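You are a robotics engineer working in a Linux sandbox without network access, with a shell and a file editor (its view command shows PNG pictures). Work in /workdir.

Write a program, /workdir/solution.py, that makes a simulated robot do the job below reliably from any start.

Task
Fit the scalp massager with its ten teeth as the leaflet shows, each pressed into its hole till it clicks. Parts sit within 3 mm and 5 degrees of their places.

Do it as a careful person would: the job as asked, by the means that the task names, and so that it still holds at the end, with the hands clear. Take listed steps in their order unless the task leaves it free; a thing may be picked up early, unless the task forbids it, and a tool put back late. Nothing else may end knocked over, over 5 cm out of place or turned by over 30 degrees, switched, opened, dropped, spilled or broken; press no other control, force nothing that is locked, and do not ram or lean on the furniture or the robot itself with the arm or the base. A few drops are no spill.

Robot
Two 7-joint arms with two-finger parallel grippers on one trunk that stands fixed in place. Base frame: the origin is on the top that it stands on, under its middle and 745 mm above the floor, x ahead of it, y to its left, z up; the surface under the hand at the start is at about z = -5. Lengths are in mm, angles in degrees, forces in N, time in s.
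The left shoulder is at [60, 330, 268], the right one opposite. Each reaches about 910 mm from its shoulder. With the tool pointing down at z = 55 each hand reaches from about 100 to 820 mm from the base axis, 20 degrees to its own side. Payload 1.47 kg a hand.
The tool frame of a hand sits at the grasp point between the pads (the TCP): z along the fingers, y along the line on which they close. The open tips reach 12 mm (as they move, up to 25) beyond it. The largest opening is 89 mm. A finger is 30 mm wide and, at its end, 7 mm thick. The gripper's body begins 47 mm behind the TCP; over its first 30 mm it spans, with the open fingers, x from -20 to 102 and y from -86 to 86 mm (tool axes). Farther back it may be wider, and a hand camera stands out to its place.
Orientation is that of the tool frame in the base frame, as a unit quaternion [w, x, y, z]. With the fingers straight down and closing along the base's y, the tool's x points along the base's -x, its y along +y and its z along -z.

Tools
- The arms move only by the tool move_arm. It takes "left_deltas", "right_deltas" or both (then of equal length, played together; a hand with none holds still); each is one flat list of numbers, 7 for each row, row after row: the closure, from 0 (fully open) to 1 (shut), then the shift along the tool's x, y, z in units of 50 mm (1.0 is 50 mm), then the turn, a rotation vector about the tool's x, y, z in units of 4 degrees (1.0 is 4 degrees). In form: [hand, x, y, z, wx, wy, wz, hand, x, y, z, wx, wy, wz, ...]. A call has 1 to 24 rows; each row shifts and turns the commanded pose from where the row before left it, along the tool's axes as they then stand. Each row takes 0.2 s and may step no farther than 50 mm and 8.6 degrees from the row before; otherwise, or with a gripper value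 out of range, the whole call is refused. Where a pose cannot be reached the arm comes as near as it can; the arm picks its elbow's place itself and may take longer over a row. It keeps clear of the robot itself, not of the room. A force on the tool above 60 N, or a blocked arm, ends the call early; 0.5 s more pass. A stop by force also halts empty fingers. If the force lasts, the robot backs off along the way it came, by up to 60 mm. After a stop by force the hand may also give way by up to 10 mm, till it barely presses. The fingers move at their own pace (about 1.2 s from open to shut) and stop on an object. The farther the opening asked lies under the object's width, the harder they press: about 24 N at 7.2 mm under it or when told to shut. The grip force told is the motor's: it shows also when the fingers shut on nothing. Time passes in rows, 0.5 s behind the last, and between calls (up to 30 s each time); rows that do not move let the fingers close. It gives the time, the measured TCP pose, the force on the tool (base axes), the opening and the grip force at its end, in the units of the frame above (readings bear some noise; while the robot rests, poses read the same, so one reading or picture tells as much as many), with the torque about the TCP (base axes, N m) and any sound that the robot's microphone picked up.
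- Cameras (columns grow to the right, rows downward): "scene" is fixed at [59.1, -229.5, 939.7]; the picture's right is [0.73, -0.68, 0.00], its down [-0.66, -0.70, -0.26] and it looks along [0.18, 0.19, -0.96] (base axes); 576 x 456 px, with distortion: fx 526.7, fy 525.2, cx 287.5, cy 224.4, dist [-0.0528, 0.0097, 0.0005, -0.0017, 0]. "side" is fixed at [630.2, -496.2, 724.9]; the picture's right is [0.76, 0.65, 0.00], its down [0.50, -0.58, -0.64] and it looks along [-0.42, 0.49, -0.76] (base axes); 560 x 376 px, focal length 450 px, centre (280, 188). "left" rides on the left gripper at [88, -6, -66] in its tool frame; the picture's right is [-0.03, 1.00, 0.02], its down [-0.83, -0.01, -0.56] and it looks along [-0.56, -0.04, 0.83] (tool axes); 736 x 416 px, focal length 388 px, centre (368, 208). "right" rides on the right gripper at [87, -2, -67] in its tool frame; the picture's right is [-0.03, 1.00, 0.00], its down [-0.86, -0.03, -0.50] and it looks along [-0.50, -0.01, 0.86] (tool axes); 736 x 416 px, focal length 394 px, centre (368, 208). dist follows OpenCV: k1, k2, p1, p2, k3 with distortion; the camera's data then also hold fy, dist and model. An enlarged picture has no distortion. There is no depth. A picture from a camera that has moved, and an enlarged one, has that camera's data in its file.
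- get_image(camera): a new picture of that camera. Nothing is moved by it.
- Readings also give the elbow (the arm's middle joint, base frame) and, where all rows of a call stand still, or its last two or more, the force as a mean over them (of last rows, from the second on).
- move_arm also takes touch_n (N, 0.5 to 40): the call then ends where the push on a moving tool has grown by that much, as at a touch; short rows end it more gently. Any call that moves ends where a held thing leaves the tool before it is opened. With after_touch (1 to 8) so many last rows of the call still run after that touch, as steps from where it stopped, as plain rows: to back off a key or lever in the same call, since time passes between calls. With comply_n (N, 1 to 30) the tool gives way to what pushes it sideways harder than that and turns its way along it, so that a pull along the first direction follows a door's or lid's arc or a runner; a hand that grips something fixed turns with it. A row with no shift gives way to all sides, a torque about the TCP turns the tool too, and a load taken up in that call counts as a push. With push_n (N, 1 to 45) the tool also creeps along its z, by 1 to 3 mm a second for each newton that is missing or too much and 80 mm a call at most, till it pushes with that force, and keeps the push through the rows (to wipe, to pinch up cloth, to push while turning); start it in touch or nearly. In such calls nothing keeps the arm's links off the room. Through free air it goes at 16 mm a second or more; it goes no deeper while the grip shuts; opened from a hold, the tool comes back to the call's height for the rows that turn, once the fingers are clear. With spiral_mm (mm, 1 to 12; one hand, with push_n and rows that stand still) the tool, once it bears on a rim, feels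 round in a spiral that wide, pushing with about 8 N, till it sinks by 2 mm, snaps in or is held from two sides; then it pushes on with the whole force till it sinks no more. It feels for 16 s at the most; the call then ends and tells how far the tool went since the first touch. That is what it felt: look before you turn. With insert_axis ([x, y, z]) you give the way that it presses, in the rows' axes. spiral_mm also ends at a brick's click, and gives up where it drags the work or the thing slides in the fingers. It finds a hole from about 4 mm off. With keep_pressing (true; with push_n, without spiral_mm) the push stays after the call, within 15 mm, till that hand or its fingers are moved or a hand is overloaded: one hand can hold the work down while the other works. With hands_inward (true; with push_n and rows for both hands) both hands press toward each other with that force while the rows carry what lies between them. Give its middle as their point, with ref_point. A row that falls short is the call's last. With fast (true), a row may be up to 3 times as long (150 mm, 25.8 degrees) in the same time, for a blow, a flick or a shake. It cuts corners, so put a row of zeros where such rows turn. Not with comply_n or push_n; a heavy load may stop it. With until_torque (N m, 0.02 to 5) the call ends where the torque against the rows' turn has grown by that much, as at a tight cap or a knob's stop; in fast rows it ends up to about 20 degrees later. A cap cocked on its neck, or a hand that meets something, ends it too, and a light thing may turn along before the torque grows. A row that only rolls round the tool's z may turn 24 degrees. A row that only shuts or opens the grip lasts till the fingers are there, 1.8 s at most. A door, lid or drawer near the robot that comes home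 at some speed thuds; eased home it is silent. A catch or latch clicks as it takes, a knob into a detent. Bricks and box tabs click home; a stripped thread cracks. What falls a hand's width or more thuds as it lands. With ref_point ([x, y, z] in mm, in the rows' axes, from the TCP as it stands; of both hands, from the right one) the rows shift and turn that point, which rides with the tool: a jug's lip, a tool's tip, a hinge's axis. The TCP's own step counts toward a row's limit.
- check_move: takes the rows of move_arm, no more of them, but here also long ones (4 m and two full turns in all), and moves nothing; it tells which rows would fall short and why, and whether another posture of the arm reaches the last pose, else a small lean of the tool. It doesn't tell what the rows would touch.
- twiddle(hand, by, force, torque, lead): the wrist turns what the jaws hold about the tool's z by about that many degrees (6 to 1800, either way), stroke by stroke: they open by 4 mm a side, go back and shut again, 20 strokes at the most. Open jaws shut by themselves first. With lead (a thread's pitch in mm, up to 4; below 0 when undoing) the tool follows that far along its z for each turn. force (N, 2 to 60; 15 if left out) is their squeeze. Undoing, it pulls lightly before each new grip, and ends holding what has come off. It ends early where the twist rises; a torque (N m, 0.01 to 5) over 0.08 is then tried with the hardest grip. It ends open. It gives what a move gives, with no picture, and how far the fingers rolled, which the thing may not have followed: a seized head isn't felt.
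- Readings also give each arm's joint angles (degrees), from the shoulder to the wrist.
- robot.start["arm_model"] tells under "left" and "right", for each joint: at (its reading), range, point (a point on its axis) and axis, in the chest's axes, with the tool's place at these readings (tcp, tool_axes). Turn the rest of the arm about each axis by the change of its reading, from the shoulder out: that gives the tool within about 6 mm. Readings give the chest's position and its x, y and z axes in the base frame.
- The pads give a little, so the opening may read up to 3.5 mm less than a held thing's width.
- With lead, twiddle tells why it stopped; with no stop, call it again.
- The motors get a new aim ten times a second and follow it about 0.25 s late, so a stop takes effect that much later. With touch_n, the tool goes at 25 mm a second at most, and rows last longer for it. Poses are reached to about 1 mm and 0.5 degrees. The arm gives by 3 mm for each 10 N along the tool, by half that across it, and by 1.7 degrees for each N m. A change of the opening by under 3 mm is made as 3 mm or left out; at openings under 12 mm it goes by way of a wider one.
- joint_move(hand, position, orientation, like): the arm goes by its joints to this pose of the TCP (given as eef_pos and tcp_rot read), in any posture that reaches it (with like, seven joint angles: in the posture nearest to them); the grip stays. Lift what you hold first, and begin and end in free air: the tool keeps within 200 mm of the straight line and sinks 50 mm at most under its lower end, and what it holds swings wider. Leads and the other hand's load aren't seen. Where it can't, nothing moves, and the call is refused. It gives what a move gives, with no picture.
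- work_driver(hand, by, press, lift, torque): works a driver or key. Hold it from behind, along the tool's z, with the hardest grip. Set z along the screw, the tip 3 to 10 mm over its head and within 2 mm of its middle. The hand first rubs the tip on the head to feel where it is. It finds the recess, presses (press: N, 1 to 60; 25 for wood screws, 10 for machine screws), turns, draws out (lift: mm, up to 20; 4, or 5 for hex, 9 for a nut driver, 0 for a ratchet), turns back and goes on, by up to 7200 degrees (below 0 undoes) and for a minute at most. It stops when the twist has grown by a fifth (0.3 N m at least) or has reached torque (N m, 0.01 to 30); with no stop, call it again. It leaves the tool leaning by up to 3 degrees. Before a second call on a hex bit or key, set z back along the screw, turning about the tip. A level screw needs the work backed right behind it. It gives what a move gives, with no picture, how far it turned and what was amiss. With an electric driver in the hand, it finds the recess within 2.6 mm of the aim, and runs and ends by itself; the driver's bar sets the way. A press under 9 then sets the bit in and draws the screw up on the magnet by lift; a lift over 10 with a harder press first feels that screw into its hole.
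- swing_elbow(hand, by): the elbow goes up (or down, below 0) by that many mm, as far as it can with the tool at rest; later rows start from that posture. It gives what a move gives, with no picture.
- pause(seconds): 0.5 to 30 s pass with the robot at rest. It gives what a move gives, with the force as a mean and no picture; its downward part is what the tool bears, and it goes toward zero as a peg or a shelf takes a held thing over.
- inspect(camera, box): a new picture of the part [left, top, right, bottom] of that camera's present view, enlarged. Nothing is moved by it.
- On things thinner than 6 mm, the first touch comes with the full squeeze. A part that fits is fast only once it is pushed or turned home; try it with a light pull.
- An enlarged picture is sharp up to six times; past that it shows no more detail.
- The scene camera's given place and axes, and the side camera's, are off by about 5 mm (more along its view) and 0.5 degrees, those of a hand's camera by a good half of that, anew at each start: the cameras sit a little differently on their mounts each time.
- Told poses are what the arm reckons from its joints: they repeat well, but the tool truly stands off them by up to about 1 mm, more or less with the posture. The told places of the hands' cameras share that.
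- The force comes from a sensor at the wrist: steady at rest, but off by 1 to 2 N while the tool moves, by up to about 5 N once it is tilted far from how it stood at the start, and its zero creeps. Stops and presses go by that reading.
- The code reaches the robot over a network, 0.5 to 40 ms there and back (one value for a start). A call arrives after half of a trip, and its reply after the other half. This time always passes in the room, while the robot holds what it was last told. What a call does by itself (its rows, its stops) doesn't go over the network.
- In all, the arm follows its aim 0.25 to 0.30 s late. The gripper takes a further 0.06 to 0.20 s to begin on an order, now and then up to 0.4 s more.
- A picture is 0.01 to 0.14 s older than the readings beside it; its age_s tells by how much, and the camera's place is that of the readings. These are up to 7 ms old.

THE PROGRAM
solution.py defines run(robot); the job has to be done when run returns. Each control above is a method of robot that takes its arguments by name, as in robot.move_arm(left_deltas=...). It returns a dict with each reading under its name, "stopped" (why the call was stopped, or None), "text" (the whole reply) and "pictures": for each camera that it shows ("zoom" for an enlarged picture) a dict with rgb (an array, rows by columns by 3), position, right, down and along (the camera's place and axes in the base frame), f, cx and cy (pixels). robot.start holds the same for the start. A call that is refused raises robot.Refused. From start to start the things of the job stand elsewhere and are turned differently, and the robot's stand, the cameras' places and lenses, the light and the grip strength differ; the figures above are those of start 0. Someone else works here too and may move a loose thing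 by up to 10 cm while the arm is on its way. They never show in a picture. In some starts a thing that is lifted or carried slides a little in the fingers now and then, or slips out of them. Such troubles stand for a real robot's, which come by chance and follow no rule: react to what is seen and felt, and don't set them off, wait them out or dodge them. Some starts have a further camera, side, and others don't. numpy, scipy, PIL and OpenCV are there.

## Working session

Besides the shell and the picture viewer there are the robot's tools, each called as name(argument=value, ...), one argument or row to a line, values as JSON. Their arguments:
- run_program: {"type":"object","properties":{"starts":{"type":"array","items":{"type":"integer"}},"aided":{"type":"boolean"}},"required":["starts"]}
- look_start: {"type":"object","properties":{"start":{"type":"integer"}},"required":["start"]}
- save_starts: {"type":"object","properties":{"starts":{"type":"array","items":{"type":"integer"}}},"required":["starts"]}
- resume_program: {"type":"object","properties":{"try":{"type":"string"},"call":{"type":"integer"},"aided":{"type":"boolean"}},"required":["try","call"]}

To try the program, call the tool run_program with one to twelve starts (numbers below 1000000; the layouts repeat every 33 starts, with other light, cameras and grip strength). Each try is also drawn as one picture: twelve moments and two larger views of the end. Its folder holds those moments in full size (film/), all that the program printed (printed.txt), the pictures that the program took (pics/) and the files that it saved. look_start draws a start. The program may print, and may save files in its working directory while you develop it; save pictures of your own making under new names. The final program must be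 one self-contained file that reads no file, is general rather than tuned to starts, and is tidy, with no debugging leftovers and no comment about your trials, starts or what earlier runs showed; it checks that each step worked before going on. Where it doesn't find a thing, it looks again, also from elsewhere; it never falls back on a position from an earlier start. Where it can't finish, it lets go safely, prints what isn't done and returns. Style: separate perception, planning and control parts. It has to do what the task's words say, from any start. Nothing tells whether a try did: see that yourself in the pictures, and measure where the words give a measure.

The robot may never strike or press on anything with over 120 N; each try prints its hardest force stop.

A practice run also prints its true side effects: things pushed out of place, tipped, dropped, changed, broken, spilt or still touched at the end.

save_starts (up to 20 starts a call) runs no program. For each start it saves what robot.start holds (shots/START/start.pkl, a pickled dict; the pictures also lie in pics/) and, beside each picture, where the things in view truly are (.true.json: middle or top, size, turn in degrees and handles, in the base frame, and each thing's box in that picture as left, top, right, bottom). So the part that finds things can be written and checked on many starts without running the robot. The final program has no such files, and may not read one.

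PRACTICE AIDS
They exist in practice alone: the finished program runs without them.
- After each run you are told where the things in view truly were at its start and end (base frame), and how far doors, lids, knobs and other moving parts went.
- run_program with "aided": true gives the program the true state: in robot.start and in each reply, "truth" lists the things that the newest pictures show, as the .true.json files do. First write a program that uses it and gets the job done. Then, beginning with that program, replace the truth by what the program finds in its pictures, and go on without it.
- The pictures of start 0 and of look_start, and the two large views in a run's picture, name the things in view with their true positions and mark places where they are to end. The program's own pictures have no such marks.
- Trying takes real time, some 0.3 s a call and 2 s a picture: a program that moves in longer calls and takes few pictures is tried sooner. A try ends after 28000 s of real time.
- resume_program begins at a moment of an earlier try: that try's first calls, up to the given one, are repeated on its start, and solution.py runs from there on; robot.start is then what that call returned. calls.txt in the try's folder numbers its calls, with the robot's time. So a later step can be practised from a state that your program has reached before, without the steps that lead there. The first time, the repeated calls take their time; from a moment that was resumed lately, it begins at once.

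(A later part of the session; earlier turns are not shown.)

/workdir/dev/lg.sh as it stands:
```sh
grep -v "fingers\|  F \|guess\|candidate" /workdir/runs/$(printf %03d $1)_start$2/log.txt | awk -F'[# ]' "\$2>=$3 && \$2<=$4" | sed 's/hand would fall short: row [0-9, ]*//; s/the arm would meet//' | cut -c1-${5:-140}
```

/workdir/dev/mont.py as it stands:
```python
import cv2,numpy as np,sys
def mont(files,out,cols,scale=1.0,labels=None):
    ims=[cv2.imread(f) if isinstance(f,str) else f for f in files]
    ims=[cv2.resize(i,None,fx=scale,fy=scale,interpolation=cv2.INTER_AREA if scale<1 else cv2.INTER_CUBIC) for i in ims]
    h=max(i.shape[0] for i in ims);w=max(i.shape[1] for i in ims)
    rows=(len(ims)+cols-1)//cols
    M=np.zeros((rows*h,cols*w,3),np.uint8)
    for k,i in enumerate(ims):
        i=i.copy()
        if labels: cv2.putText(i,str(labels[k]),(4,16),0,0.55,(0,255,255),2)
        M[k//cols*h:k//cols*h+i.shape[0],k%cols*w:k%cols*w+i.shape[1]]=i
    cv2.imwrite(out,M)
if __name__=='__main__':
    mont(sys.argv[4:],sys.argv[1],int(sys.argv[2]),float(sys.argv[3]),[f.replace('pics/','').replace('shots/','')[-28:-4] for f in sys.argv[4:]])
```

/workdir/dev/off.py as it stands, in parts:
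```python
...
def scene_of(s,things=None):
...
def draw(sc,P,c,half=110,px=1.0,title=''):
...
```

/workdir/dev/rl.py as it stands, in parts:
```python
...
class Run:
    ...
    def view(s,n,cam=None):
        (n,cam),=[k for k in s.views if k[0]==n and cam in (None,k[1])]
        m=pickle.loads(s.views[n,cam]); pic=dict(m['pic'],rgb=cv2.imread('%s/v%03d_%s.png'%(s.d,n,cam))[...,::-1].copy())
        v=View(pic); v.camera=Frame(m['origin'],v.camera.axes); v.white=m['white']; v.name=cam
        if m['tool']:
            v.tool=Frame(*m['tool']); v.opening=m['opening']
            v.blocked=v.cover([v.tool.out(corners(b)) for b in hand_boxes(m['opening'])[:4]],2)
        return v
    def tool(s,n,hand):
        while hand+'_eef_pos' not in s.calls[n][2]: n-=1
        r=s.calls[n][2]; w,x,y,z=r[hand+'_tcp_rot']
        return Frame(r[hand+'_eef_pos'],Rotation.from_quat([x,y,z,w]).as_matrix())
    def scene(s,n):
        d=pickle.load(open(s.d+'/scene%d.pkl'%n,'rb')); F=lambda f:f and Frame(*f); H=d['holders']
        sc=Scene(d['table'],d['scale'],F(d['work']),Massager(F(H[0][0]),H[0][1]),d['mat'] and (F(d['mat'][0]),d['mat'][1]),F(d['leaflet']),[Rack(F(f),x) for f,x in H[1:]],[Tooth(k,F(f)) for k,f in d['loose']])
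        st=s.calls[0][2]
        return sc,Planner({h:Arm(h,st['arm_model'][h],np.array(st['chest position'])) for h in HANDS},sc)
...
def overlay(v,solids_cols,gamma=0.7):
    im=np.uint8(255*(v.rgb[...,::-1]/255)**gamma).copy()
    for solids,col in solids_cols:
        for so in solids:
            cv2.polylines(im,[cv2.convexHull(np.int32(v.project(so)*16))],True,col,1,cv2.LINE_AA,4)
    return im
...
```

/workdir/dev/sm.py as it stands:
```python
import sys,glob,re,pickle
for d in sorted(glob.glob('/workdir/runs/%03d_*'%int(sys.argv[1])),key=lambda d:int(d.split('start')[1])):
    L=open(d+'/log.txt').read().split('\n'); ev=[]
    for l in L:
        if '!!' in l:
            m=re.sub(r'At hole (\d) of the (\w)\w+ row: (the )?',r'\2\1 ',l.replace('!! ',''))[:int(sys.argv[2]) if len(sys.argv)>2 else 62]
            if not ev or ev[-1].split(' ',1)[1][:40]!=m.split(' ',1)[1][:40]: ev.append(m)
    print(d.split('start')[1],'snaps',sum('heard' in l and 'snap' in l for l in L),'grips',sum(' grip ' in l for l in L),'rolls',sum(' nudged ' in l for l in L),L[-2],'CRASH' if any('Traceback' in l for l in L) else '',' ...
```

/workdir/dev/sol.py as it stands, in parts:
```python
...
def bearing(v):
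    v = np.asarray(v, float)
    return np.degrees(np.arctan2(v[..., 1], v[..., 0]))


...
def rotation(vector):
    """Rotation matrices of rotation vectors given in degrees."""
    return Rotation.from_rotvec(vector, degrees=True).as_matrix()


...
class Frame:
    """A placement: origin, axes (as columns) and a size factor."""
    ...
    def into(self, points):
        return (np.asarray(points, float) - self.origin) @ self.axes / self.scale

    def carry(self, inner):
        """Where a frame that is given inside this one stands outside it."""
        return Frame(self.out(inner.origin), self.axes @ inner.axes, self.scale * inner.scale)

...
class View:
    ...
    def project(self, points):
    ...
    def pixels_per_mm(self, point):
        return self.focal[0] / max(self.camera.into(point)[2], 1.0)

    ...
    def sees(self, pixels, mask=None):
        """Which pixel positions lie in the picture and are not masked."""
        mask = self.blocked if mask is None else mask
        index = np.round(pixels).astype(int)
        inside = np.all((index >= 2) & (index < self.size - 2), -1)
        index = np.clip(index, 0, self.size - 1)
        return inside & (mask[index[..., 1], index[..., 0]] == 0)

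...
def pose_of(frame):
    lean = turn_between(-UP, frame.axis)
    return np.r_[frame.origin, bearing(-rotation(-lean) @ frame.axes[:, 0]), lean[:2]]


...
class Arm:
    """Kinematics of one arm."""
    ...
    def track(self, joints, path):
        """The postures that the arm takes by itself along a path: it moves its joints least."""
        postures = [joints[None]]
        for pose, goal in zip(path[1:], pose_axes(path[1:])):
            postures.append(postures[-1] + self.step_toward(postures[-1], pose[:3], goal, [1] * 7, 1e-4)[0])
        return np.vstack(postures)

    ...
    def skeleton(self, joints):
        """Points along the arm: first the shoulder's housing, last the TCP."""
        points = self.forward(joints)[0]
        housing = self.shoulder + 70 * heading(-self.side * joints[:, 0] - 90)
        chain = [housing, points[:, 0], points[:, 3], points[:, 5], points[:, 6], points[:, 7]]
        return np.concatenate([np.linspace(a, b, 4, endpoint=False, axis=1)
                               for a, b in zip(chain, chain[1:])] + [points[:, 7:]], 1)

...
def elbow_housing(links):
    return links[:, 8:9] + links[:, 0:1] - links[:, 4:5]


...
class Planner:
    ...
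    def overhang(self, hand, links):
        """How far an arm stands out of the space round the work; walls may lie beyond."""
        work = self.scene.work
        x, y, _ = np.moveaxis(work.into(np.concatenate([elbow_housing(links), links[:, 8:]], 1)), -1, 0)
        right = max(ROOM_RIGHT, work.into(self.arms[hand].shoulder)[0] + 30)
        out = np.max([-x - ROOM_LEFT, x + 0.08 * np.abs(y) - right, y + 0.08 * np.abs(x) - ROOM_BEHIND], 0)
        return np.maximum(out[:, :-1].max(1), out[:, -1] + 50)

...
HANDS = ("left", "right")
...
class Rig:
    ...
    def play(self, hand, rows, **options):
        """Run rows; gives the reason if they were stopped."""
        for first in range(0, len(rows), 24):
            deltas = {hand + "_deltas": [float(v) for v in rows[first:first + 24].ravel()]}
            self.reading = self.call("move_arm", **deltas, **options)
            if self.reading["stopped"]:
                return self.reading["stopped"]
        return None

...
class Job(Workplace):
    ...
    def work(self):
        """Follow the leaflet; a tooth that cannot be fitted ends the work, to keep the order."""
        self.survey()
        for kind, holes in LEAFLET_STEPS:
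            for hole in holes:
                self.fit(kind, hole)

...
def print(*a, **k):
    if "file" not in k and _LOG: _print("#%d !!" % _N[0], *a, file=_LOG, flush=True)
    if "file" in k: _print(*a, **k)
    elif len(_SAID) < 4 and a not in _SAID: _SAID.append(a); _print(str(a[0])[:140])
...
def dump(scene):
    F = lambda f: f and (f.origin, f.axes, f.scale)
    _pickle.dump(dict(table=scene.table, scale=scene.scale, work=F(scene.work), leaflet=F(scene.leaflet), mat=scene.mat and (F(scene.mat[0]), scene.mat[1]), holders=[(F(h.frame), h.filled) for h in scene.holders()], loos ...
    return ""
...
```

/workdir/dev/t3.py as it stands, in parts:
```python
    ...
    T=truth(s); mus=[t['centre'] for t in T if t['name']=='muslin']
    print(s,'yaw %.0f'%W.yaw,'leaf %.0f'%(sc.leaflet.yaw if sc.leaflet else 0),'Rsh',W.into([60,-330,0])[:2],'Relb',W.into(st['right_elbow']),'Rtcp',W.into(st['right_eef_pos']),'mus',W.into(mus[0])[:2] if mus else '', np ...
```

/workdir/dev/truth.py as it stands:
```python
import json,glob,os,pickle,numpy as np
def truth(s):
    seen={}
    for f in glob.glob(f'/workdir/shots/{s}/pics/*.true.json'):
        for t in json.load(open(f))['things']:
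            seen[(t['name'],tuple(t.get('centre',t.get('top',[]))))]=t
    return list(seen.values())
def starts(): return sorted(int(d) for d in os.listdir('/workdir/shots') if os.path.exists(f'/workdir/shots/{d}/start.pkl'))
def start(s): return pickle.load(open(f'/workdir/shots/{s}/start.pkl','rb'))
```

```bash
cd /workdir; python3 dev/sm.py 24; grep -n "!!\|stopped" runs/024_start25/log.txt | cut -c1-400
```

```text
16 snaps 10 grips 12 rolls 5 #621 real 961.0 cpu 145.3  | #621 All ten teeth have clicked home.
17 snaps 10 grips 13 rolls 1 #586 real 943.1 cpu 120.2  | #586 All ten teeth have clicked home.
24 snaps 10 grips 10 rolls 0 #400 real 561.2 cpu 53.7  | #400 All ten teeth have clicked home.
25 snaps 10 grips 12 rolls 3 #479 real 820.6 cpu 122.4  | #154 n3 right arm was stopped on its way (stopped in row 3 (ri | #479 All ten teeth have clicked home.
26 snaps 10 grips 10 rolls 1 #456 real 696.6 cpu 76.9  | #377 n1 tooth has swung in the fingers. | #456 All ten teeth have clicked home.
28 snaps 10 grips 12 rolls 1 #492 real 821.2 cpu 104.5  | #492 All ten teeth have clicked home.
29 snaps 10 grips 12 rolls 0 #407 real 596.7 cpu 59.6  | #407 All ten teeth have clicked home.
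30 snaps 10 grips 13 rolls 0 #443 real 687.6 cpu 75.1  | #443 All ten teeth have clicked home.
31 snaps 10 grips 11 rolls 0 #444 real 645.7 cpu 74.5  | #53 f3 loose tooth is not where it was. | #444 All ten teeth have clicked home.
32 snaps 10 grips 11 rolls 0 #411 real 583.9 cpu 58.4  | #411 All ten teeth have clicked home.
33 snaps 10 grips 12 rolls 0 #398 real 589.1 cpu 55.2  | #398 All ten teeth have clicked home.
50 snaps 1 grips 5 rolls 0 #236 real 544.1 cpu 116.7  | #145 n3 no short tooth is in reach. | #233 Giving up: hole 3 of the near row could not be fitted. | #236 Not done: short tooth in hole 3 of the near row; medium t
113:#154   stopped stopped in row 3 (right hand): the arm was blocked (forearm on something outside); the commanded pose is now the measured one
114:#154 !! At hole 3 of the near row: the right arm was stopped on its way (stopped in row 3 (right hand): the arm was blocked (forearm on something outside); the commanded pose is now the measured one).
117:#157   stopped stopped in row 1 (right hand): the arm was blocked; the commanded pose is now the measured one
118:#157 !! At hole 3 of the near row: the right arm was stopped on its way (stopped in row 1 (right hand): the arm was blocked; the commanded pose is now the measured one).
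328:#479 !! All ten teeth have clicked home.
```

View /workdir/runs/024_start25/film.png

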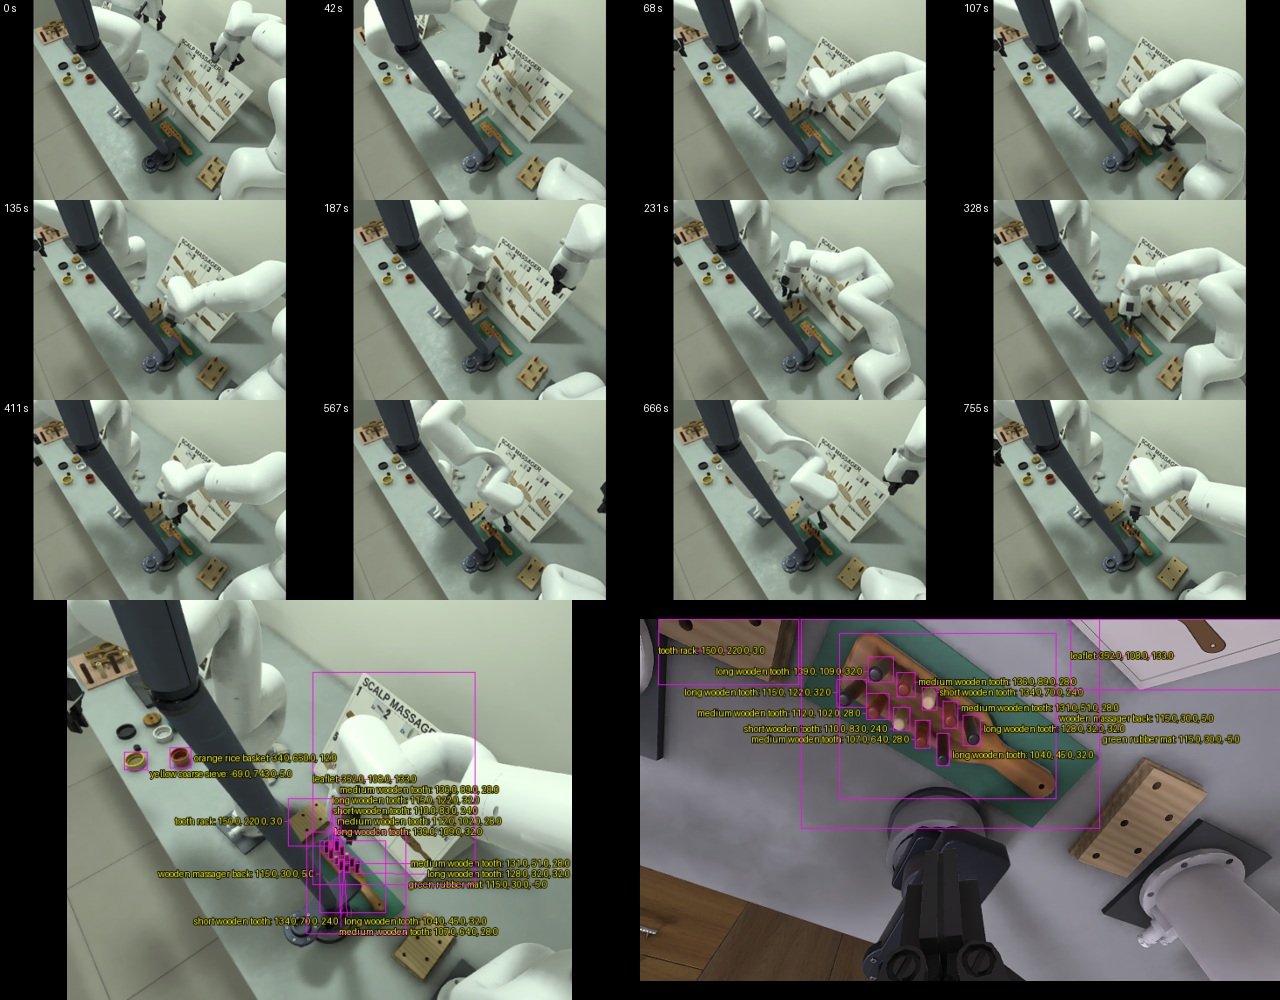

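```bash
cd /workdir; sh dev/lg.sh 24 25 135 170 200; cat dev/j.py; cd dev; python3 j.py 24_25 right 145 165
```

```text
#135 posture left -33.8 3.3 4.0 [0.5 -0.2 -0.5] 1.3
#139 lying [[179.5 296.7 -1.14] -173.5 0.855 105]
#142 felt -1.8 [-0.1 0.3 0.6]
#142 touch -0.759 [-0.1 0.3 0.6]
#144 grip 10.0 10.2 [-0.5 0.2 -0.2] [0.083 0.406 0.241]
#145 option Option right 8.0 [186.8 -118.0 22.0 105.0 19.4 5.0] None  
#145 park left 7.1 2.7 [389.5 53.7 350.0 200.0]
#145   arms left
#145   arms left
#146   check left (row 7:  the other arm; short by 45.0 mm and 8.0
#146 park left 7.1 2.7 [389.5 53.7 350.0 260.0]
#146   arms left
#146   arms left
#147   check left (row 7:  the other arm; short by 37.0 mm and 4.0
#147 park left 7.1 2.7 [389.5 53.7 350.0 140.0]
#147   arms left
#147   arms left
#148   check left (row 7:  the other arm; short by 44.0 mm and 11.
#148 park left 7.1 2.9 [389.2 140.1 350.0 210.0]
#148   arms left
#148   arms left
#148   arms left
#149 posture left -4.2 0.654 4.2 [0 0 0] 4.3
#149   arms right
#149   arms right
#149   arms right
#149 back out right [24.6 -104.2 93.3 -4.5 0.284 -5.2]
#150 option Option right 8.0 [186.8 -118.0 22.0 105.0 19.4 5.0] None  
#153 posture right -6.6 0.321 2.0 [0 0.3 0.2] 1
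#154   stopped stopped in row 3 (right hand): the arm was blocked (forearm on something outside); the commanded pose is now the measured one
#154 !! At hole 3 of the near row: the right arm was stopped on its way (stopped in row 3 (right hand): the arm was blocked (forearm on something outside); the commanded pose is now the measured one).
#154 option Option right 8.2 [186.8 -118.0 22.0 105.0 19.4 5.0] None  
#156 posture right -24.5 4.7 2.1 [0.3 -0.1 -0.2] 2.1
#157   stopped stopped in row 1 (right hand): the arm was blocked; the commanded pose is now the measured one
#157 !! At hole 3 of the near row: the right arm was stopped on its way (stopped in row 1 (right hand): the arm was blocked; the commanded pose is now the measured one).
#157 option Option right 8.2 [186.8 -118.0 22.0 105.0 19.4 5.0] None  
#159 posture right -24.5 4.9 2.2 [0.1 -0.3 -0.5] 2.2
#161 elbow right -27.1 95.2
#163 felt -1.3 [-0.4 0.8 0.6]
#167 confirm [[188.0 -120.7 -1.9] 105.2 0.833 106]
#167 option Pick left 5.3 [186.3 -114.6 20.2 105.2 -9.6 -2.6] 24.0 [-1.6 0 22.3] False
#167 option Pick right 4.6 [182.2 -99.5 20.0 105.2 -53.1 -14.4] 24.0 [-12.7 0 20.5] True
#169 elbow right -26.1 82.0
from rl import *
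r=Run(sys.argv[1]); h=sys.argv[2]
for n in range(int(sys.argv[3]),int(sys.argv[4])+1):
    c,k,rep=r.calls[n]
    if c=='check_move': print(n,rep['text'][:230])
    elif h+'_eef_pos' in rep: print(n,c[:5],[(a[:1],len(k[a])//7) for a in k if 'deltas' in a],rep['time'],pose_of(r.tool(n,h)).round(),np.array(rep[h+'_joint angles']).round(),rep[h+'_grip_width'],rep[h+'_contact_force'],(rep.get('stopped') or '')[:20])
145 move_ [('r', 4)] 240.8 [ 175.  296.   47. -173.   -2.   20.] [73. 51.  1. 72. 19. 66. 58.] 10.0 [-0.1, 0.4, -0.4] 
146 left hand would fall short: row 7, 8, 9, 10, 11, 12, 13, 14, 15, 16, 17, 18, 19, 20 (row 7: the arm would meet the other arm; short by 45.0 mm and 8.0 degrees; another posture of the arm reaches the last pose)
147 left hand would fall short: row 7, 8, 9, 10, 11, 12, 13, 14, 15, 16, 17, 18, 19, 20 (row 7: the arm would meet the other arm; short by 37.0 mm and 4.0 degrees; another posture of the arm reaches the last pose)
148 left hand would fall short: row 7, 8, 9, 10, 11, 12, 13, 14, 15, 16, 17, 18, 19, 20 (row 7: the arm would meet the other arm; short by 44.0 mm and 11.0 degrees; another posture of the arm reaches the last pose)
149 joint [] 245.1 [ 175.  296.   46. -173.   -2.   20.] [73. 51.  1. 72. 19. 66. 58.] 10.0 [-0.2, 0.3, -0.4] 
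150 move_ [('r', 20)] 252.1 [ 200.  192.  140. -178.   -2.   14.] [ 72.  23.  -3. 100.  16.  64.  60.] 10.0 [0.2, 0.2, -0.3] 
151 every row is in reach
152 move_ [('r', 15)] 256.0 [190. -78. 197. 115.  17.   6.] [ 59. -47.  -6. 164.  12.  54. 113.] 10.0 [-0.4, 0.5, 0.4] 
153 joint [] 257.0 [190. -78. 197. 115.  17.   6.] [ 51. -46.   2. 163.  20.  55. 107.] 10.0 [-0.4, 0.6, 0.2] 
154 move_ [('r', 7)] 259.3 [ 192. -103.  204.  108.   19.    5.] [ 72. -60. -24. 167.  -7.  56. 132.] 10.0 [-0.5, 0.3, -0.3] stopped in row 3 (ri
155 every row is in reach
156 joint [] 261.4 [ 193. -103.  203.  108.   19.    5.] [ 45. -55.   2. 167.  21.  59. 109.] 10.0 [-0.1, 0.4, 0.2] 
157 move_ [('r', 5)] 264.2 [196. -91. 206. 108.  19.   5.] [ 73. -56. -24. 166.  -7.  54. 132.] 10.0 [-0.4, 0.8, 0.3] stopped in row 1 (ri
158 every row is in reach
159 joint [] 266.4 [197. -92. 205. 108.  19.   5.] [ 47. -52.   2. 165.  21.  57. 110.] 10.0 [-0.3, 0.2, 0.5] 
160 move_ [('r', 6)] 268.9 [ 186. -118.   47.  105.   19.    5.] [ 86. -36. -66. 181. -47.  17. 144.] 10.0 [-0.4, 0.6, 0.2] 
161 swing [] 269.8 [ 187. -118.   47.  105.   19.    5.] [ 85. -36. -64. 181. -45.  17. 143.] 10.0 [-0.2, 0.6, 0.5] 
162 move_ [('r', 7)] 271.8 [ 187. -118.   30.  105.   19.    5.] [ 92. -27. -70. 181. -43.   8. 141.] 10.0 [0.0, 0.8, 0.2] 
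163 move_ [('r', 19)] 275.0 [ 187. -117.   23.  105.   19.    5.] [ 97. -23. -74. 181. -41.   3. 139.] 10.0 [-0.4, 0.8, 0.6] stopped in row 13 (r
164 move_ [('r', 1)] 275.8 [ 187. -118.   24.  105.   19.    5.] [ 96. -23. -74. 181. -41.   4. 139.] 10.0 [0.0, 0.4, 0.6] 
165 move_ [('r', 1)] 277.0 [ 187. -118.   24.  105.   19.    5.] [ 96. -23. -74. 181. -41.   4. 139.] 22.0 [-0.2, 0.5, 0.4] 
```

```bash
cd /workdir/dev; cat off.py; cat > t22.py <<'EOF'
from rl import *
r=Run('24_25'); sc,P,st=scene_of(25)
arm=P.arms['right']
print(sc.work.origin,sc.work.yaw, sc.work.into(arm.shoulder))
for n in (152,153,154,156,157,159,160,162):
    j=np.array(r.calls[n][2]['right_joint angles']); L=arm.skeleton(j[None])
    print(n,r.calls[n][2]['right_elbow'],sc.work.into(L[0,8]).round(),sc.work.into(elbow_housing(L)[0,0]).round(),P.overhang('right',L))
print(r.calls[0][2]['right_elbow'],r.calls[0][2]['right_joint angles'])
for n in (154,157,160): print(np.array(r.calls[n][1]['right_deltas']).reshape(-1,7).round(2))
EOF
python3 t22.py
```

```text
import sys,time; sys.path.insert(0,'/workdir/dev')
from sol import *
import sol
sol.note=lambda *a:None
import builtins; print=builtins.print
from truth import truth,start,starts
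np.set_printoptions(precision=1,suppress=True,linewidth=200)
import pickle,os,glob,json
RACK_SLOTS=np.array(list(Rack.holes.values()),float)
def _massager(s,sc):
    f=f'/workdir/dev/cache/m{s}.pkl'
    if not os.path.exists(f):
        os.makedirs('/workdir/dev/cache',exist_ok=True)
        vs=[View(p) for p in start(s)['pictures'].values()]
        for v in vs: v.white=white_balance(v)
        (score,fr),v=max(((spot_massager(v,sc,(320,0),640,5),v) for v in vs),key=lambda a:a[0][0])
        score,fr=spot_massager(v,sc,fr.origin,160,1.5)
        pickle.dump((fr.origin[:2],fr.yaw),open(f,'wb'))
    return pickle.load(open(f,'rb'))
def scene_of(s,things=None):
    T=things or truth(s); st=start(s)
    chest=np.array(st['chest position'],float)
    arms={h:Arm(h,st['arm_model'][h],chest) for h in HANDS}
    sc=Scene()
    teeth=[t for t in T if 'wooden tooth' in t['name']]
    up=[t for t in teeth if t['tilt']<20]
    k=sc.scale=float(np.mean([t['size'][2]/TOOTH_LENGTH[t['name'].split()[0]] for t in up]))
    sc.table=float(np.median([t['foot_top_z'][0] for t in up]))-10*k
    m=[t for t in T if 'massager' in t['name']]
    xy,yaw=(m[0]['centre'][:2],m[0]['yaw']) if m else _massager(s,sc)
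    sc.massager=Massager(Frame.flat(*xy,sc.table+20*k,yaw,k))
    sc.work=Frame.flat(*xy,0,yaw)
    sc.mat=(Frame.flat(*xy,sc.table+4*k,yaw),((-125,-56,-5),(125,56,0)))
    for t in T:
        if t['name']=='leaflet':
            q=t['size'][0]/420; c=np.array(t['centre'])-heading(t['yaw']+90)*t['size'][1]/2
            sc.leaflet=Frame.flat(c[0],c[1],sc.table,t['yaw'],q).carry(Frame([0,0,0],rotation([60,0,0])))
    for sign in (-1,1):
        own=[u for u in up if sign*sc.massager.frame.into(u['centre'])[0]>110]
        P=np.array([u['centre'][:2] for u in own]); best=None
        for perm in itertools.permutations(range(5),len(own)):
            Q=RACK_SLOTS[list(perm),:2]*k; a=(P-P.mean(0))@[1,1j]; b=(Q-Q.mean(0))@[1,1j]
            z=np.sum(a*np.conj(b)); z/=abs(z); e=np.abs(a-z*b).max(); o=P.mean(0)@[1,1j]-z*(Q.mean(0)@[1,1j])
            e+=3*abs(np.cos(np.angle(z)-np.radians(yaw)))+min([1]+[abs(o-complex(*t['centre'][:2]))/30 for t in T if t['name']=='tooth rack'])+abs(sc.massager.frame.into([o.real,o.imag,0])[1])/500
            if best is None or e<best[0]: best=(e,perm,o,z)
        e,perm,o,z=best
        sc.racks.append(Rack(Frame.flat(o.real,o.imag,sc.table+19*k,np.degrees(np.angle(z)),k),{h:u['name'].split()[0] for h,u in zip(perm,own)}))
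    sc.work=Frame.flat(*xy,0,bearing(sc.racks[1].frame.origin-sc.racks[0].frame.origin))
    for u in teeth:
        if u['tilt']>60:
            def err(t):
                e=0
                for f in glob.glob(f'/workdir/shots/{s}/pics/*.true.json'):
                    v=View(st['pictures'][f.split('_')[-1].split('.')[0]])
                    for w in json.load(open(f))['things']:
                        if w.get('centre')==u['centre'] and 'box' in w:
                            px=v.project(np.vstack(t.solids())); b=np.array(w['box'])
                            e+=np.abs(px.max(0)-px.min(0)-(b[2:]-b[:2])).sum()
                return e
            sc.loose.append(min((sc.lying(u['name'].split()[0],np.array(u['centre']),u['yaw']+d) for d in (0,90)),key=err))
    return sc,Planner(arms,sc),st

def draw(sc,P,c,half=110,px=1.0,title=''):
    n=int(2*half*px); im=np.full((n,n,3),235,np.uint8)
    def poly(p,col): 
        q=((np.asarray(p)[:,:2]-c[:2])[:,::-1]*-px+n/2); cv2.fillConvexPoly(im,cv2.convexHull(np.int32(q*16)),col,cv2.LINE_AA,4)
    for f,b in P.plates: poly(f.out(corners(b)),(90,90,90)); poly(f.out(rings([(0,63)])),(200,200,200));poly(f.out(rings([(0,50)])),(255,255,255))
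    poly(sc.mat[0].out(corners(sc.mat[1])),(90,150,60))
    for h in sc.holders():
        for k,col in zip(h.corners()[::-1],((70,130,170),(100,170,210))): poly(k,col)
    if sc.leaflet: poly(sc.leaflet.out([(-210,0,0),(210,0,0),(-210,300,0),(210,300,0)]),(255,200,200))
    for t in sc.teeth():
        for so in t.solids(): poly(so,dict(short=(255,0,0),medium=(0,0,200),long=(0,0,0))[t.kind])
    return im
[115.  31.   0.] -96.2455536076711 [364.7 -15.3 267.9]
152 [-26.1, -486.9, 506.0] [530. -84. 506.] [558. -20. 506.] [-4.9]
153 [-53.1, -465.0, 507.8] [ 512. -113.  508.] [550. -54. 508.] [-10.8]
154 [8.1, -555.0, 457.1] [594. -42. 456.] [608.  26. 456.] [45.1]
156 [-89.8, -477.9, 478.1] [ 528. -148.  478.] [572. -93. 478.] [14.5]
157 [18.0, -544.0, 470.0] [583. -33. 470.] [595.  35. 470.] [32.9]
159 [-76.9, -473.1, 490.1] [ 522. -136.  490.] [564. -80. 490.] [5.5]
160 [95.9, -487.8, 518.0] [517.  38. 518.] [515. 108. 518.] [-41.3]
162 [113.0, -442.9, 538.0] [472.  50. 538.] [462. 119. 538.] [-89.1]
[164.2, -234.8, 530.1] [40.6, 18.1, 5.6, 92.0, -1.8, 70.0, -133.5]
[[ 1.   0.4  0.2 -0.1  0.3 -0.3  1.4]
 [ 1.   0.3  0.1 -0.1  0.2 -0.2  0.9]
 [ 1.   0.3  0.   0.8  0.   0.   0. ]
 [ 1.   0.3  0.   0.8  0.   0.   0. ]
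 [ 1.   0.3  0.   0.8  0.   0.   0. ]
 [ 1.   0.1  0.   0.4  0.   0.   0. ]
 [ 1.   0.   0.   0.   0.   0.   0. ]]
[[ 1.   0.3  0.1  0.7 -0.  -0.   0.3]
 [ 1.   0.3  0.1  0.7 -0.  -0.   0.3]
 [ 1.   0.3  0.1  0.7 -0.  -0.   0.3]
 [ 1.   0.3  0.   0.7 -0.  -0.   0.1]
 [ 1.   0.   0.   0.   0.   0.   0. ]]
[[ 1.   0.4  0.1  0.7 -0.  -0.   0.2]
 [ 1.   0.4  0.1  0.7 -0.  -0.   0.2]
 [ 1.   0.4  0.1  0.7 -0.  -0.   0.2]
 [ 1.   0.3  0.   0.6 -0.  -0.   0.1]
 [ 1.   0.1  0.   0.2  0.   0.   0. ]
 [ 1.   0.   0.   0.   0.   0.   0. ]]
```

```bash
cd /workdir/dev; cat > t23.py <<'EOF'
from rl import *
rows=[]
for d in sorted(glob.glob('/workdir/runs/01[5-9]_*')+glob.glob('/workdir/runs/02*')):
    name=d.split('/')[-1].replace('start','')
    try: r=Run(name)
    except Exception: continue
    st=r.calls[0][2]
    if 'arm_model' not in st: continue
    arms={h:Arm(h,st['arm_model'][h],np.array(st['chest position'])) for h in HANDS}
    last=st
    for n,(c,k,rep) in enumerate(r.calls):
        if c=='move_arm':
            h=[a for a in k if 'deltas' in a][0].split('_')[0]; R=np.array(k[h+'_deltas']).reshape(-1,7)
            j0=np.array(last[h+'_joint angles']); j1=np.array(rep[h+'_joint angles'])
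            if np.abs(j1-j0).max()>8 and not rep.get('stopped'):
                f=r.tool(n-1,h); fs=[f]
                for row in R:
                    for _ in range(2): f=f.carry(Frame(row[1:4]*25,rotation(row[4:]*2))); fs.append(f)
                path=np.array([pose_of(f) for f in fs+[r.tool(n,h)]*2]); J=arms[h].track(j0,path)
                L=arms[h].skeleton(np.array([J[-1],j1])); dev=np.linalg.norm(L[0,8]-L[1,8])
                S=arms[h].skeleton(J); 
                near=np.linalg.norm((S[:,12:21]-arms[h].shoulder)[...,:2],axis=-1).min()
                rows.append((dev,J[:,3].max(),near,name,n,h,J[-1],j1))
        if 'left_joint angles' in rep: last=rep
pickle.dump(rows,open('dev_rows.pkl','wb'))
A=np.array([r[:3] for r in rows])
for lo,hi in ((0,120),(120,140),(140,150),(150,155),(155,160),(160,165),(165,170),(170,173),(173,176),(176,200)):
    m=(A[:,1]>=lo)&(A[:,1]<hi)
    if m.any(): print(lo,hi,m.sum(),np.percentile(A[m,0],[50,90,99,100]))
for r in sorted(rows,key=lambda r:-r[0])[:25]: print(np.array(r[:3]).round(),*r[3:6],r[6].round(),r[7].round())
EOF
python3 t23.py
```

```text
0 120 224 [  0.7   2.8  41.2 122.4]
120 140 676 [  0.8   2.9   6.6 155.9]
140 150 573 [  1.    3.9  64.8 242.5]
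150 155 524 [  1.    4.1  39.3 154.4]
155 160 620 [  1.1   3.7  43.5 105.3]
160 165 613 [  1.1   3.9  63.9 143.7]
165 170 473 [  0.9   3.1  60.6 109.2]
170 173 179 [  1.1   4.4 111.  207.3]
173 176 132 [  1.1 171.3 364.1 420.6]
176 200 28 [  1.2  13.8  84.9 104.1]
[421. 175. 104.] 018_17 171 left [-46. -25.  -5. 175.  17.  68. -74.] [  9. -96. -94. 169. -55. 103.  -7.]
[378. 175. 105.] 018_17 488 left [-30. -22. -24. 175.  11.  62. -69.] [ 10. -89. -96. 170. -56.  97. -10.]
[333. 175. 105.] 018_17 306 left [-48. -25.  -2. 175.  18.  68. -74.] [  9. -74. -86. 171. -45.  86. -19.]
[286. 175. 105.] 018_17 817 left [-48. -25.  -2. 175.  18.  68. -74.] [  7. -64. -81. 172. -38.  79. -26.]
[277. 175. 105.] 018_17 198 left [-27. -27. -28. 175.   7.  66. -65.] [  9. -72. -86. 171. -44.  84. -21.]
[274. 174. 105.] 018_17 696 left [-48. -24.  -2. 174.  18.  68. -74.] [  7. -61. -81. 172. -36.  78. -28.]
[248. 175. 105.] 018_17 819 left [  1. -39. -68. 175. -19.  64. -46.] [ 10. -84. -94. 170. -54.  93. -13.]
[242. 149.  65.] 018_17 111 left [ 30. -72.  -9. 148. -14. 119.  39.] [-21. -73.  12. 150.  -4. 112.  -3.]
[225. 175. 105.] 018_17 277 left [  2. -40. -69. 175. -21.  64. -45.] [ 10. -81. -94. 171. -53.  90. -15.]
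[222. 173. 104.] 018_17 724 left [  6. -59. -78. 173. -34.  76. -30.] [   9. -100.  -95.  169.  -56.  106.   -5.]
[221. 175. 105.] 018_17 517 left [ -3. -41. -61. 175. -16.  68. -46.] [ 10. -80. -89. 171. -48.  90. -15.]
[215. 174. 105.] 018_17 663 left [  3. -51. -72. 174. -27.  72. -36.] [ 10. -90. -92. 170. -52.  98. -10.]
[211. 148.  38.] 015_4 15 left [-51. -77.  60. 107.  67. 114.  44.] [-28. -32.  75. 111.  32.  80.  68.]
[207. 173. 104.] 018_17 248 left [  7. -63. -81. 173. -38.  79. -27.] [   9. -102.  -95.  168.  -56.  108.   -4.]
[206. 144. 183.] 017_9 164 right [ 14.  24.  55. 121. -27.  48. 145.] [-56. -29. 118. 120.  34.  51. 102.]
[192. 175. 105.] 018_17 576 left [ -3. -42. -62. 175. -17.  68. -46.] [  9. -75. -87. 171. -46.  87. -19.]
[177. 175.  10.] 016_15 99 left [ -84.  -98.    3.  169.   37.  102. -117.] [ -51. -100.   -6.  172.   19.   86.  -92.]
[173. 174. 105.] 018_17 788 left [  5. -45. -74. 174. -26.  66. -40.] [ 10. -76. -92. 171. -50.  86. -18.]
[156. 123. 417.] 015_4 267 right [ 62.  24.  16. 109.  -8.  49.  -9.] [ 19.  49.  70. 105. -51.  66.  18.]
[154. 150. 147.] 015_8 353 left [-34. -18. 111. 129.  42.  65.  35.] [ 13.  16.  69. 132.   8.  52.  61.]
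[154. 175. 105.] 018_17 547 left [  3. -41. -70. 175. -22.  65. -44.] [ 10. -68. -89. 172. -46.  81. -22.]
[144. 162. 167.] 017_12 117 right [-183.   51.  154.  152.  -19.   78.   82.] [-155.   66.  138.  150.  -37.   91.  102.]
[140. 165. 135.] 017_12 294 right [-188.   49.  155.  151.  -19.   76.  -40.] [-160.   64.  138.  148.  -37.   89.  -21.]
[131. 150.  48.] 017_17 88 left [  0. -75.  -9. 150. -20. 115.  21.] [-26. -74.   1. 151. -13. 108.  -0.]
[127. 175. 105.] 018_17 486 left [-47. -25.  -3. 175.  18.  68. -75.] [ -9. -36. -53. 175.  -9.  66. -52.]
```

```bash
cd /workdir/dev; python3 - <<'EOF'
import pickle,numpy as np
np.set_printoptions(precision=1,suppress=True,linewidth=200)
rows=[r for r in pickle.load(open('dev_rows.pkl','rb')) if r[3]>='018' and r[3]!='018_17']
print(len(rows))
for r in sorted(rows,key=lambda r:-r[0])[:22]: print(np.array(r[:3]).round(),*r[3:6],r[6].round(),r[7].round())
A=np.array([r[:3] for r in rows])
for lo,hi in ((165,170),(170,173),(173,176),(176,200)):
    m=(A[:,1]>=lo)&(A[:,1]<hi); print(lo,m.sum(),(A[m,0]>25).sum())
EOF
```

```text
2093
[104. 182. 126.] 024_25 160 right [ 65. -28. -10. 182.  41.  16.  92.] [ 86. -36. -66. 181. -47.  17. 144.]
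[ 39. 154.  37.] 018_16 260 left [-65. -77.   8. 153.   8. 104. -76.] [-57. -76.   6. 153.   5. 104. -70.]
[ 20. 148. 175.] 024_24 22 right [-24. -51.  20. 148.   5.  93. -43.] [-19. -50.  16. 148.   3.  92. -39.]
[ 17. 167. 111.] 024_17 181 left [ -30.  -49.   22.  148.   30.  115. -158.] [ -26.  -47.   19.  149.   29.  113. -155.]
[ 16. 160. 161.] 024_16 20 left [-64. -46.   3. 159.   2.  79.  36.] [-68. -46.   6. 159.   4.  79.  33.]
[ 15. 148. 246.] 021_23 64 left [-83. -36.  35. 148.  15.  50.  10.] [-87. -37.  39. 148.  19.  50.   7.]
[ 14. 155. 114.] 021_23 441 right [ 39. -59.  -3. 154.  -3.  85.  79.] [ 42. -60.  -5. 154.  -4.  85.  81.]
[ 14. 158. 172.] 021_19 90 left [-69. -50.  24. 157.  10.  59. 111.] [-72. -51.  27. 157.  13.  59. 109.]
[ 13. 164.  97.] 024_28 18 left [-64. -65.   5. 164.   1.  92.  38.] [-67. -66.   7. 164.   3.  92.  36.]
[ 13. 160. 160.] 021_16 20 left [-64. -46.   4. 159.   2.  79.  36.] [-68. -46.   7. 159.   4.  79.  34.]
[ 12. 171. 164.] 021_21 193 left [122. -31. -43. 160. -42.  76.  17.] [125. -32. -46. 160. -43.  77.  18.]
[ 12. 163. 169.] 018_18 61 left [  4. -38.  -0. 158.  -7.  73. -24.] [  8. -38.  -4. 158.  -9.  73. -22.]
[ 11. 174. 112.] 024_16 139 left [ -6. -27.   6. 173.  10.  63.   5.] [ -2. -27.   1. 174.   8.  63.   7.]
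[ 11. 156. 138.] 018_20 195 left [  24.  -47.  -15.  156.    4.   96. -149.] [  27.  -48.  -17.  156.    3.   96. -147.]
[ 11. 155. 220.] 021_19 117 left [-88. -32. -12. 155. -11.  73.   4.] [-92. -31.  -9. 155. -10.  72.   3.]
[ 11. 157. 176.] 018_20 137 left [ 42. -43.   3. 156.   7.  53. -20.] [ 45. -43.   0. 156.   5.  53. -18.]
[ 11. 161. 196.] 024_26 297 left [ 48. -36.  -3. 161. -10.  64. -24.] [ 52. -36.  -7. 161. -12.  64. -22.]
[ 10. 163. 201.] 018_4 275 left [-31. -37.  35. 163.  13.  59. -44.] [-34. -38.  37. 163.  15.  60. -46.]
[ 10. 170. 164.] 021_18 261 left [  8. -38.   7. 169.  11.  57. -17.] [ 10. -38.   4. 169.   8.  57. -15.]
[  9. 162. 190.] 021_21 350 left [ 34. -36.   3. 161.   2.  55. -55.] [ 37. -36.  -0. 161.   0.  55. -53.]
[  9. 159. 175.] 018_4 26 left [ 20. -47. -15. 159.  -8.  82.  14.] [ 23. -48. -17. 159.  -9.  82.  15.]
[  9. 170. 113.] 018_19 150 left [ -33.  -63.    8.  159.   15.   97. -150.] [ -35.  -64.   10.  159.   16.   97. -151.]
165 246 0
170 101 0
173 91 0
176 19 1
```

```bash
cd /workdir; sh dev/lg.sh 24 50 60 150 210 | grep -v "sight\|held\|felt\|posture\|depth" | head -70; ls runs/024_start50/*.pkl
```

```text
#85 confirm [[264.9 82.4 -0.681] -105.6 0.845 153]
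#85 option Pick left 2.4 [259.4 62.8 20.5 -105.6 57.8 -16.2] 24.0 [-13.0 0 20.2] True
#90 lying [[264.4 81.4 -0.614] -105.6 0.928 165]
#93 touch -1.03 [0.6 -0.1 1.1]
#95 grip 9.2 9.7 [0.8 -0.3 0.6] [-0.139 0.22 -0.13]
#96 option Option left 0.95 [207.0 88.6 46.0 139.2 20.4 24.0] None  
#108 option Option right 0.541 [191.4 101.7 67.8 0 0 0] 0  
#109 park left 10.2 0.11 [375.2 385.8 350.0 190.0]
#116 top True [0.131 0.54 1.9]
#122   heard snap
#124 option Drag left 14.9 [267.9 302.9 67.6 180.0 0 12.0] 24.0 [0 0 21.8] True
#124 park right 1.8 0 [351.2 -85.5 240.0 -20.0]
#133 grip 9.2 9.7 [0.3 0 0.1] [0.535 -0.108 0.005]
#134 dragged [31.8 5.4 -0.2] [0.4 -0.2 0.3]
#137 option Nudge left 12.8 [158.1 343.1 26.9 -37.1 -31.9 24.2] 0  
#141 back out left [19.0 33.7 116.2 4.5 0.118 -5.8]
#142 option Nudge left 12.8 [158.1 343.1 26.9 -37.1 -31.9 24.2] 0  
#145 stuck 
#145 !! At hole 3 of the near row: no short tooth is in reach.
#145 option Nudge left 12.8 [158.1 343.1 26.9 -37.1 -31.9 24.2] 0  
#148 stuck 
#148 !! At hole 3 of the near row: no short tooth is in reach.
#148 option Nudge left 12.8 [158.1 343.1 26.9 -37.1 -31.9 24.2] 0  
runs/024_start50/calls.pkl
runs/024_start50/scene145.pkl
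runs/024_start50/scene148.pkl
runs/024_start50/scene151.pkl
runs/024_start50/scene215.pkl
runs/024_start50/scene218.pkl
runs/024_start50/scene221.pkl
runs/024_start50/scene224.pkl
runs/024_start50/scene227.pkl
runs/024_start50/scene230.pkl
runs/024_start50/scene233.pkl
```

```bash
cd /workdir; sh dev/lg.sh 24 17 20 260 170 | grep "option\|nudged\|dragged\|lying\|grip \|back" | head -50
```

```text
#28 option Option left 0.662 [106.4 -66.7 225.4 75.0 -29.0 7.8] None  
#32 option Option left 0.632 [216.3 233.4 225.4 240.0 26.0 -15.0] None  
#39 option Pick right 7.1 [274.7 334.5 16.1 255.2 0.01 -0.003] 47.9 [-5.7 0 18.1] False
#48 lying [[274.5 331.1 -1.6] 166.0 0.858 150]
#53 grip 37.6 37.9 [0 0 -0.1] [0.009 -0.347 2.9]
#54 option Option right 2.5 [265.2 117.0 19.0 345.0 -1.16 0.32] None  
#62 option Pick left 2.2 [264.0 94.9 19.5 -105.1 57.9 -15.7] 24.0 [-13.0 0 20.2] True
#72 lying [[268.5 115.4 -1.6] -105.2 0.92 161]
#77 grip 9.2 9.7 [-0.1 -0.1 -0.5] [-0.253 0.132 -0.088]
#78 option Option left 0.934 [207.5 87.5 45.0 139.4 20.3 23.6] None  
#91 option Option right 0.588 [189.6 100.6 66.1 315.0 0 0] 0  
#112 option Drag left 12.3 [269.1 298.6 66.5 180.0 0 12.0] 24.0 [0 0 21.8] True
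#130 grip 9.2 9.7 [0 -0.3 0.1] [0.381 0.051 -0.736]
#131 dragged [31.6 4.9 -0.1] [-0.4 -0.2 -0.3]
#134 option Pick left 8.9 [156.4 357.5 22.8 70.6 -37.7 13.3] 24.0 [-12.1 0 21.8] False
#137 option Pick left 9.6 [156.4 357.5 22.8 70.6 -37.7 13.3] 17.0 [-12.1 0 21.9] False
#141 option Nudge left 11.6 [161.6 350.3 26.0 167.6 -39.1 8.6] 0  
#152 lying [[155.1 344.8 -2.0] -102.6 0.793 137]
#157 nudged -1.2 [12.1 -1.9 -1.3] [11.7 -2.6 0] [-0.2 -0.7 3.9]
#161 option Pick left 9.0 [168.9 351.5 21.5 80.9 -49.4 7.9] 17.0 [-12.7 0 21.3] False
#167 lying [[168.5 343.1 -1.5] -105.7 0.893 150]
#172 grip 9.6 9.7 [-0.2 -0.3 0] [0.08 -0.06 0.595]
#173 option Option left 4.3 [73.1 118.2 21.7 0 -0.043 51.2] None  
#189 option Pick left 4.1 [40.0 117.8 19.6 179.0 -1.09 -60.0] 17.0 [-13.0 0 20.2] True
#207 lying [[62.7 120.5 -1.3] 179.2 0.855 159]
#212 grip 8.8 9.7 [0.1 -0.2 -0.6] [-0.228 -0.068 0.307]
#213 option Option left 1.14 [164.2 93.2 47.8 79.7 30.8 -5.7] None  
#228 option Option right 0.792 [166.6 114.7 66.6 15.0 0 0] 0  
#245 option Pick left 1.6 [125.5 -101.7 59.8 225.0 -8.5 8.5] 24.0 [5.0 0 21.8] True
#260 grip 8.8 9.7 [0.2 0.3 0.1] [-0.059 0.598 -0.002]
```

```bash
cd /workdir; grep -n "" runs/024_start50/log.txt | awk -F'[#: ]' '$3>=137 && $3<=145' | cut -c1-260; cd dev; cat > t24.py <<'EOF'
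from rl import *
r=Run('24_50'); sc,P=r.scene(145)
t=sc.loose[0]; print(t.middle,bearing(t.frame.axis))
for n in (139,140,141): print(r.calls[n][2]['text'][:400])
im=draw(sc,P,t.middle,120,3)
ks=[k for k in r.views if 20<k[0]<137]
best=[]
for k in ks:
    v=r.view(*k); p=v.project(t.middle)
    if v.sees(p[None])[0]: best.append((v.pixels_per_mm(t.middle),k))
best.sort(reverse=True); print(best[:5])
mont([im]+[overlay(r.view(*k),[]) for _,k in best[:3]],'m.png',2) if False else None
import inspect; print(inspect.getsource(mont))
pickle.dump([im]+[overlay(r.view(*k),[]) for _,k in best[:3]],open('/tmp/ims.pkl','wb'))
EOF
python3 t24.py
```

```text
85:#137 sight 2 [294.6 308.5 12.5] [-0.978 0.168 0.025] [0.769 0.553] 162
86:#137 option Nudge left 12.8 [158.1 343.1 26.9 -37.1 -31.9 24.2] 0  
87:#139   check left hand would fall short: row 12 (row 12: the arm would meet the robot's body; short by 31.0 mm and 0.0 degrees; no clear posture reaches the last p
88:#140   check left hand would fall short: row 12 (row 12: the arm would meet the robot's body; short by 31.0 mm and 0.0 degrees; no clear posture reaches the last p
89:#141   check left hand would fall short: row 13 (row 13: the arm would meet the robot's body; short by 31.0 mm and 0.0 degrees; no clear posture reaches the last p
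90:#141 back out left [19.0 33.7 116.2 4.5 0.118 -5.8]
91:#142 option Nudge left 12.8 [158.1 343.1 26.9 -37.1 -31.9 24.2] 0  
92:#143   check left hand would fall short: row 11 (row 11: the arm would meet the robot's body; short by 32.0 mm and 0.0 degrees; no clear posture reaches the last p
93:#144   check left hand would fall short: row 11 (row 11: the arm would meet the robot's body; short by 34.0 mm and 0.0 degrees; no clear posture reaches the last p
94:#145   check left hand would fall short: row 12 (row 12: the arm would meet the robot's body; short by 32.0 mm and 0.0 degrees; no clear posture reaches the last p
95:#145 stuck 
96:#145 !! At hole 3 of the near row: no short tooth is in reach.
97:#145 option Nudge left 12.8 [158.1 343.1 26.9 -37.1 -31.9 24.2] 0  
[145.8 344.   -0.9] -102.14327508832129
left hand would fall short: row 12 (row 12: the arm would meet the robot's body; short by 31.0 mm and 0.0 degrees; no clear posture reaches the last pose from here; it does with the tool turned by [-12.0, 9.0, 0.0] degrees about the base axes)
left hand would fall short: row 12 (row 12: the arm would meet the robot's body; short by 31.0 mm and 0.0 degrees; no clear posture reaches the last pose from here; it does with the tool turned by [-12.0, 9.0, 0.0] degrees about the base axes)
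left hand would fall short: row 13 (row 13: the arm would meet the robot's body; short by 31.0 mm and 0.0 degrees; no clear posture reaches the last pose from here; it does with the tool turned by [-12.0, 9.0, 0.0] degrees about the base axes)
[(np.float64(5.905609994658897), (40, 'left')), (np.float64(1.0754239100161536), (39, 'left'))]
def mont(files,out,cols,scale=1.0,labels=None):
    ims=[cv2.imread(f) if isinstance(f,str) else f for f in files]
    ims=[cv2.resize(i,None,fx=scale,fy=scale,interpolation=cv2.INTER_AREA if scale<1 else cv2.INTER_CUBIC) for i in ims]
    h=max(i.shape[0] for i in ims);w=max(i.shape[1] for i in ims)
    rows=(len(ims)+cols-1)//cols
    M=np.zeros((rows*h,cols*w,3),np.uint8)
    for k,i in enumerate(ims):
        i=i.copy()
        if labels: cv2.putText(i,str(labels[k]),(4,16),0,0.55,(0,255,255),2)
        M[k//cols*h:k//cols*h+i.shape[0],k%cols*w:k%cols*w+i.shape[1]]=i
    cv2.imwrite(out,M)
```

```bash
cd /workdir/dev; python3 - <<'EOF'
from rl import *
ims=pickle.load(open('/tmp/ims.pkl','rb')); ims[0]=cv2.resize(ims[0],(416,416))
mont(ims,'m.png',2)
EOF
```

```text
(no output)
```

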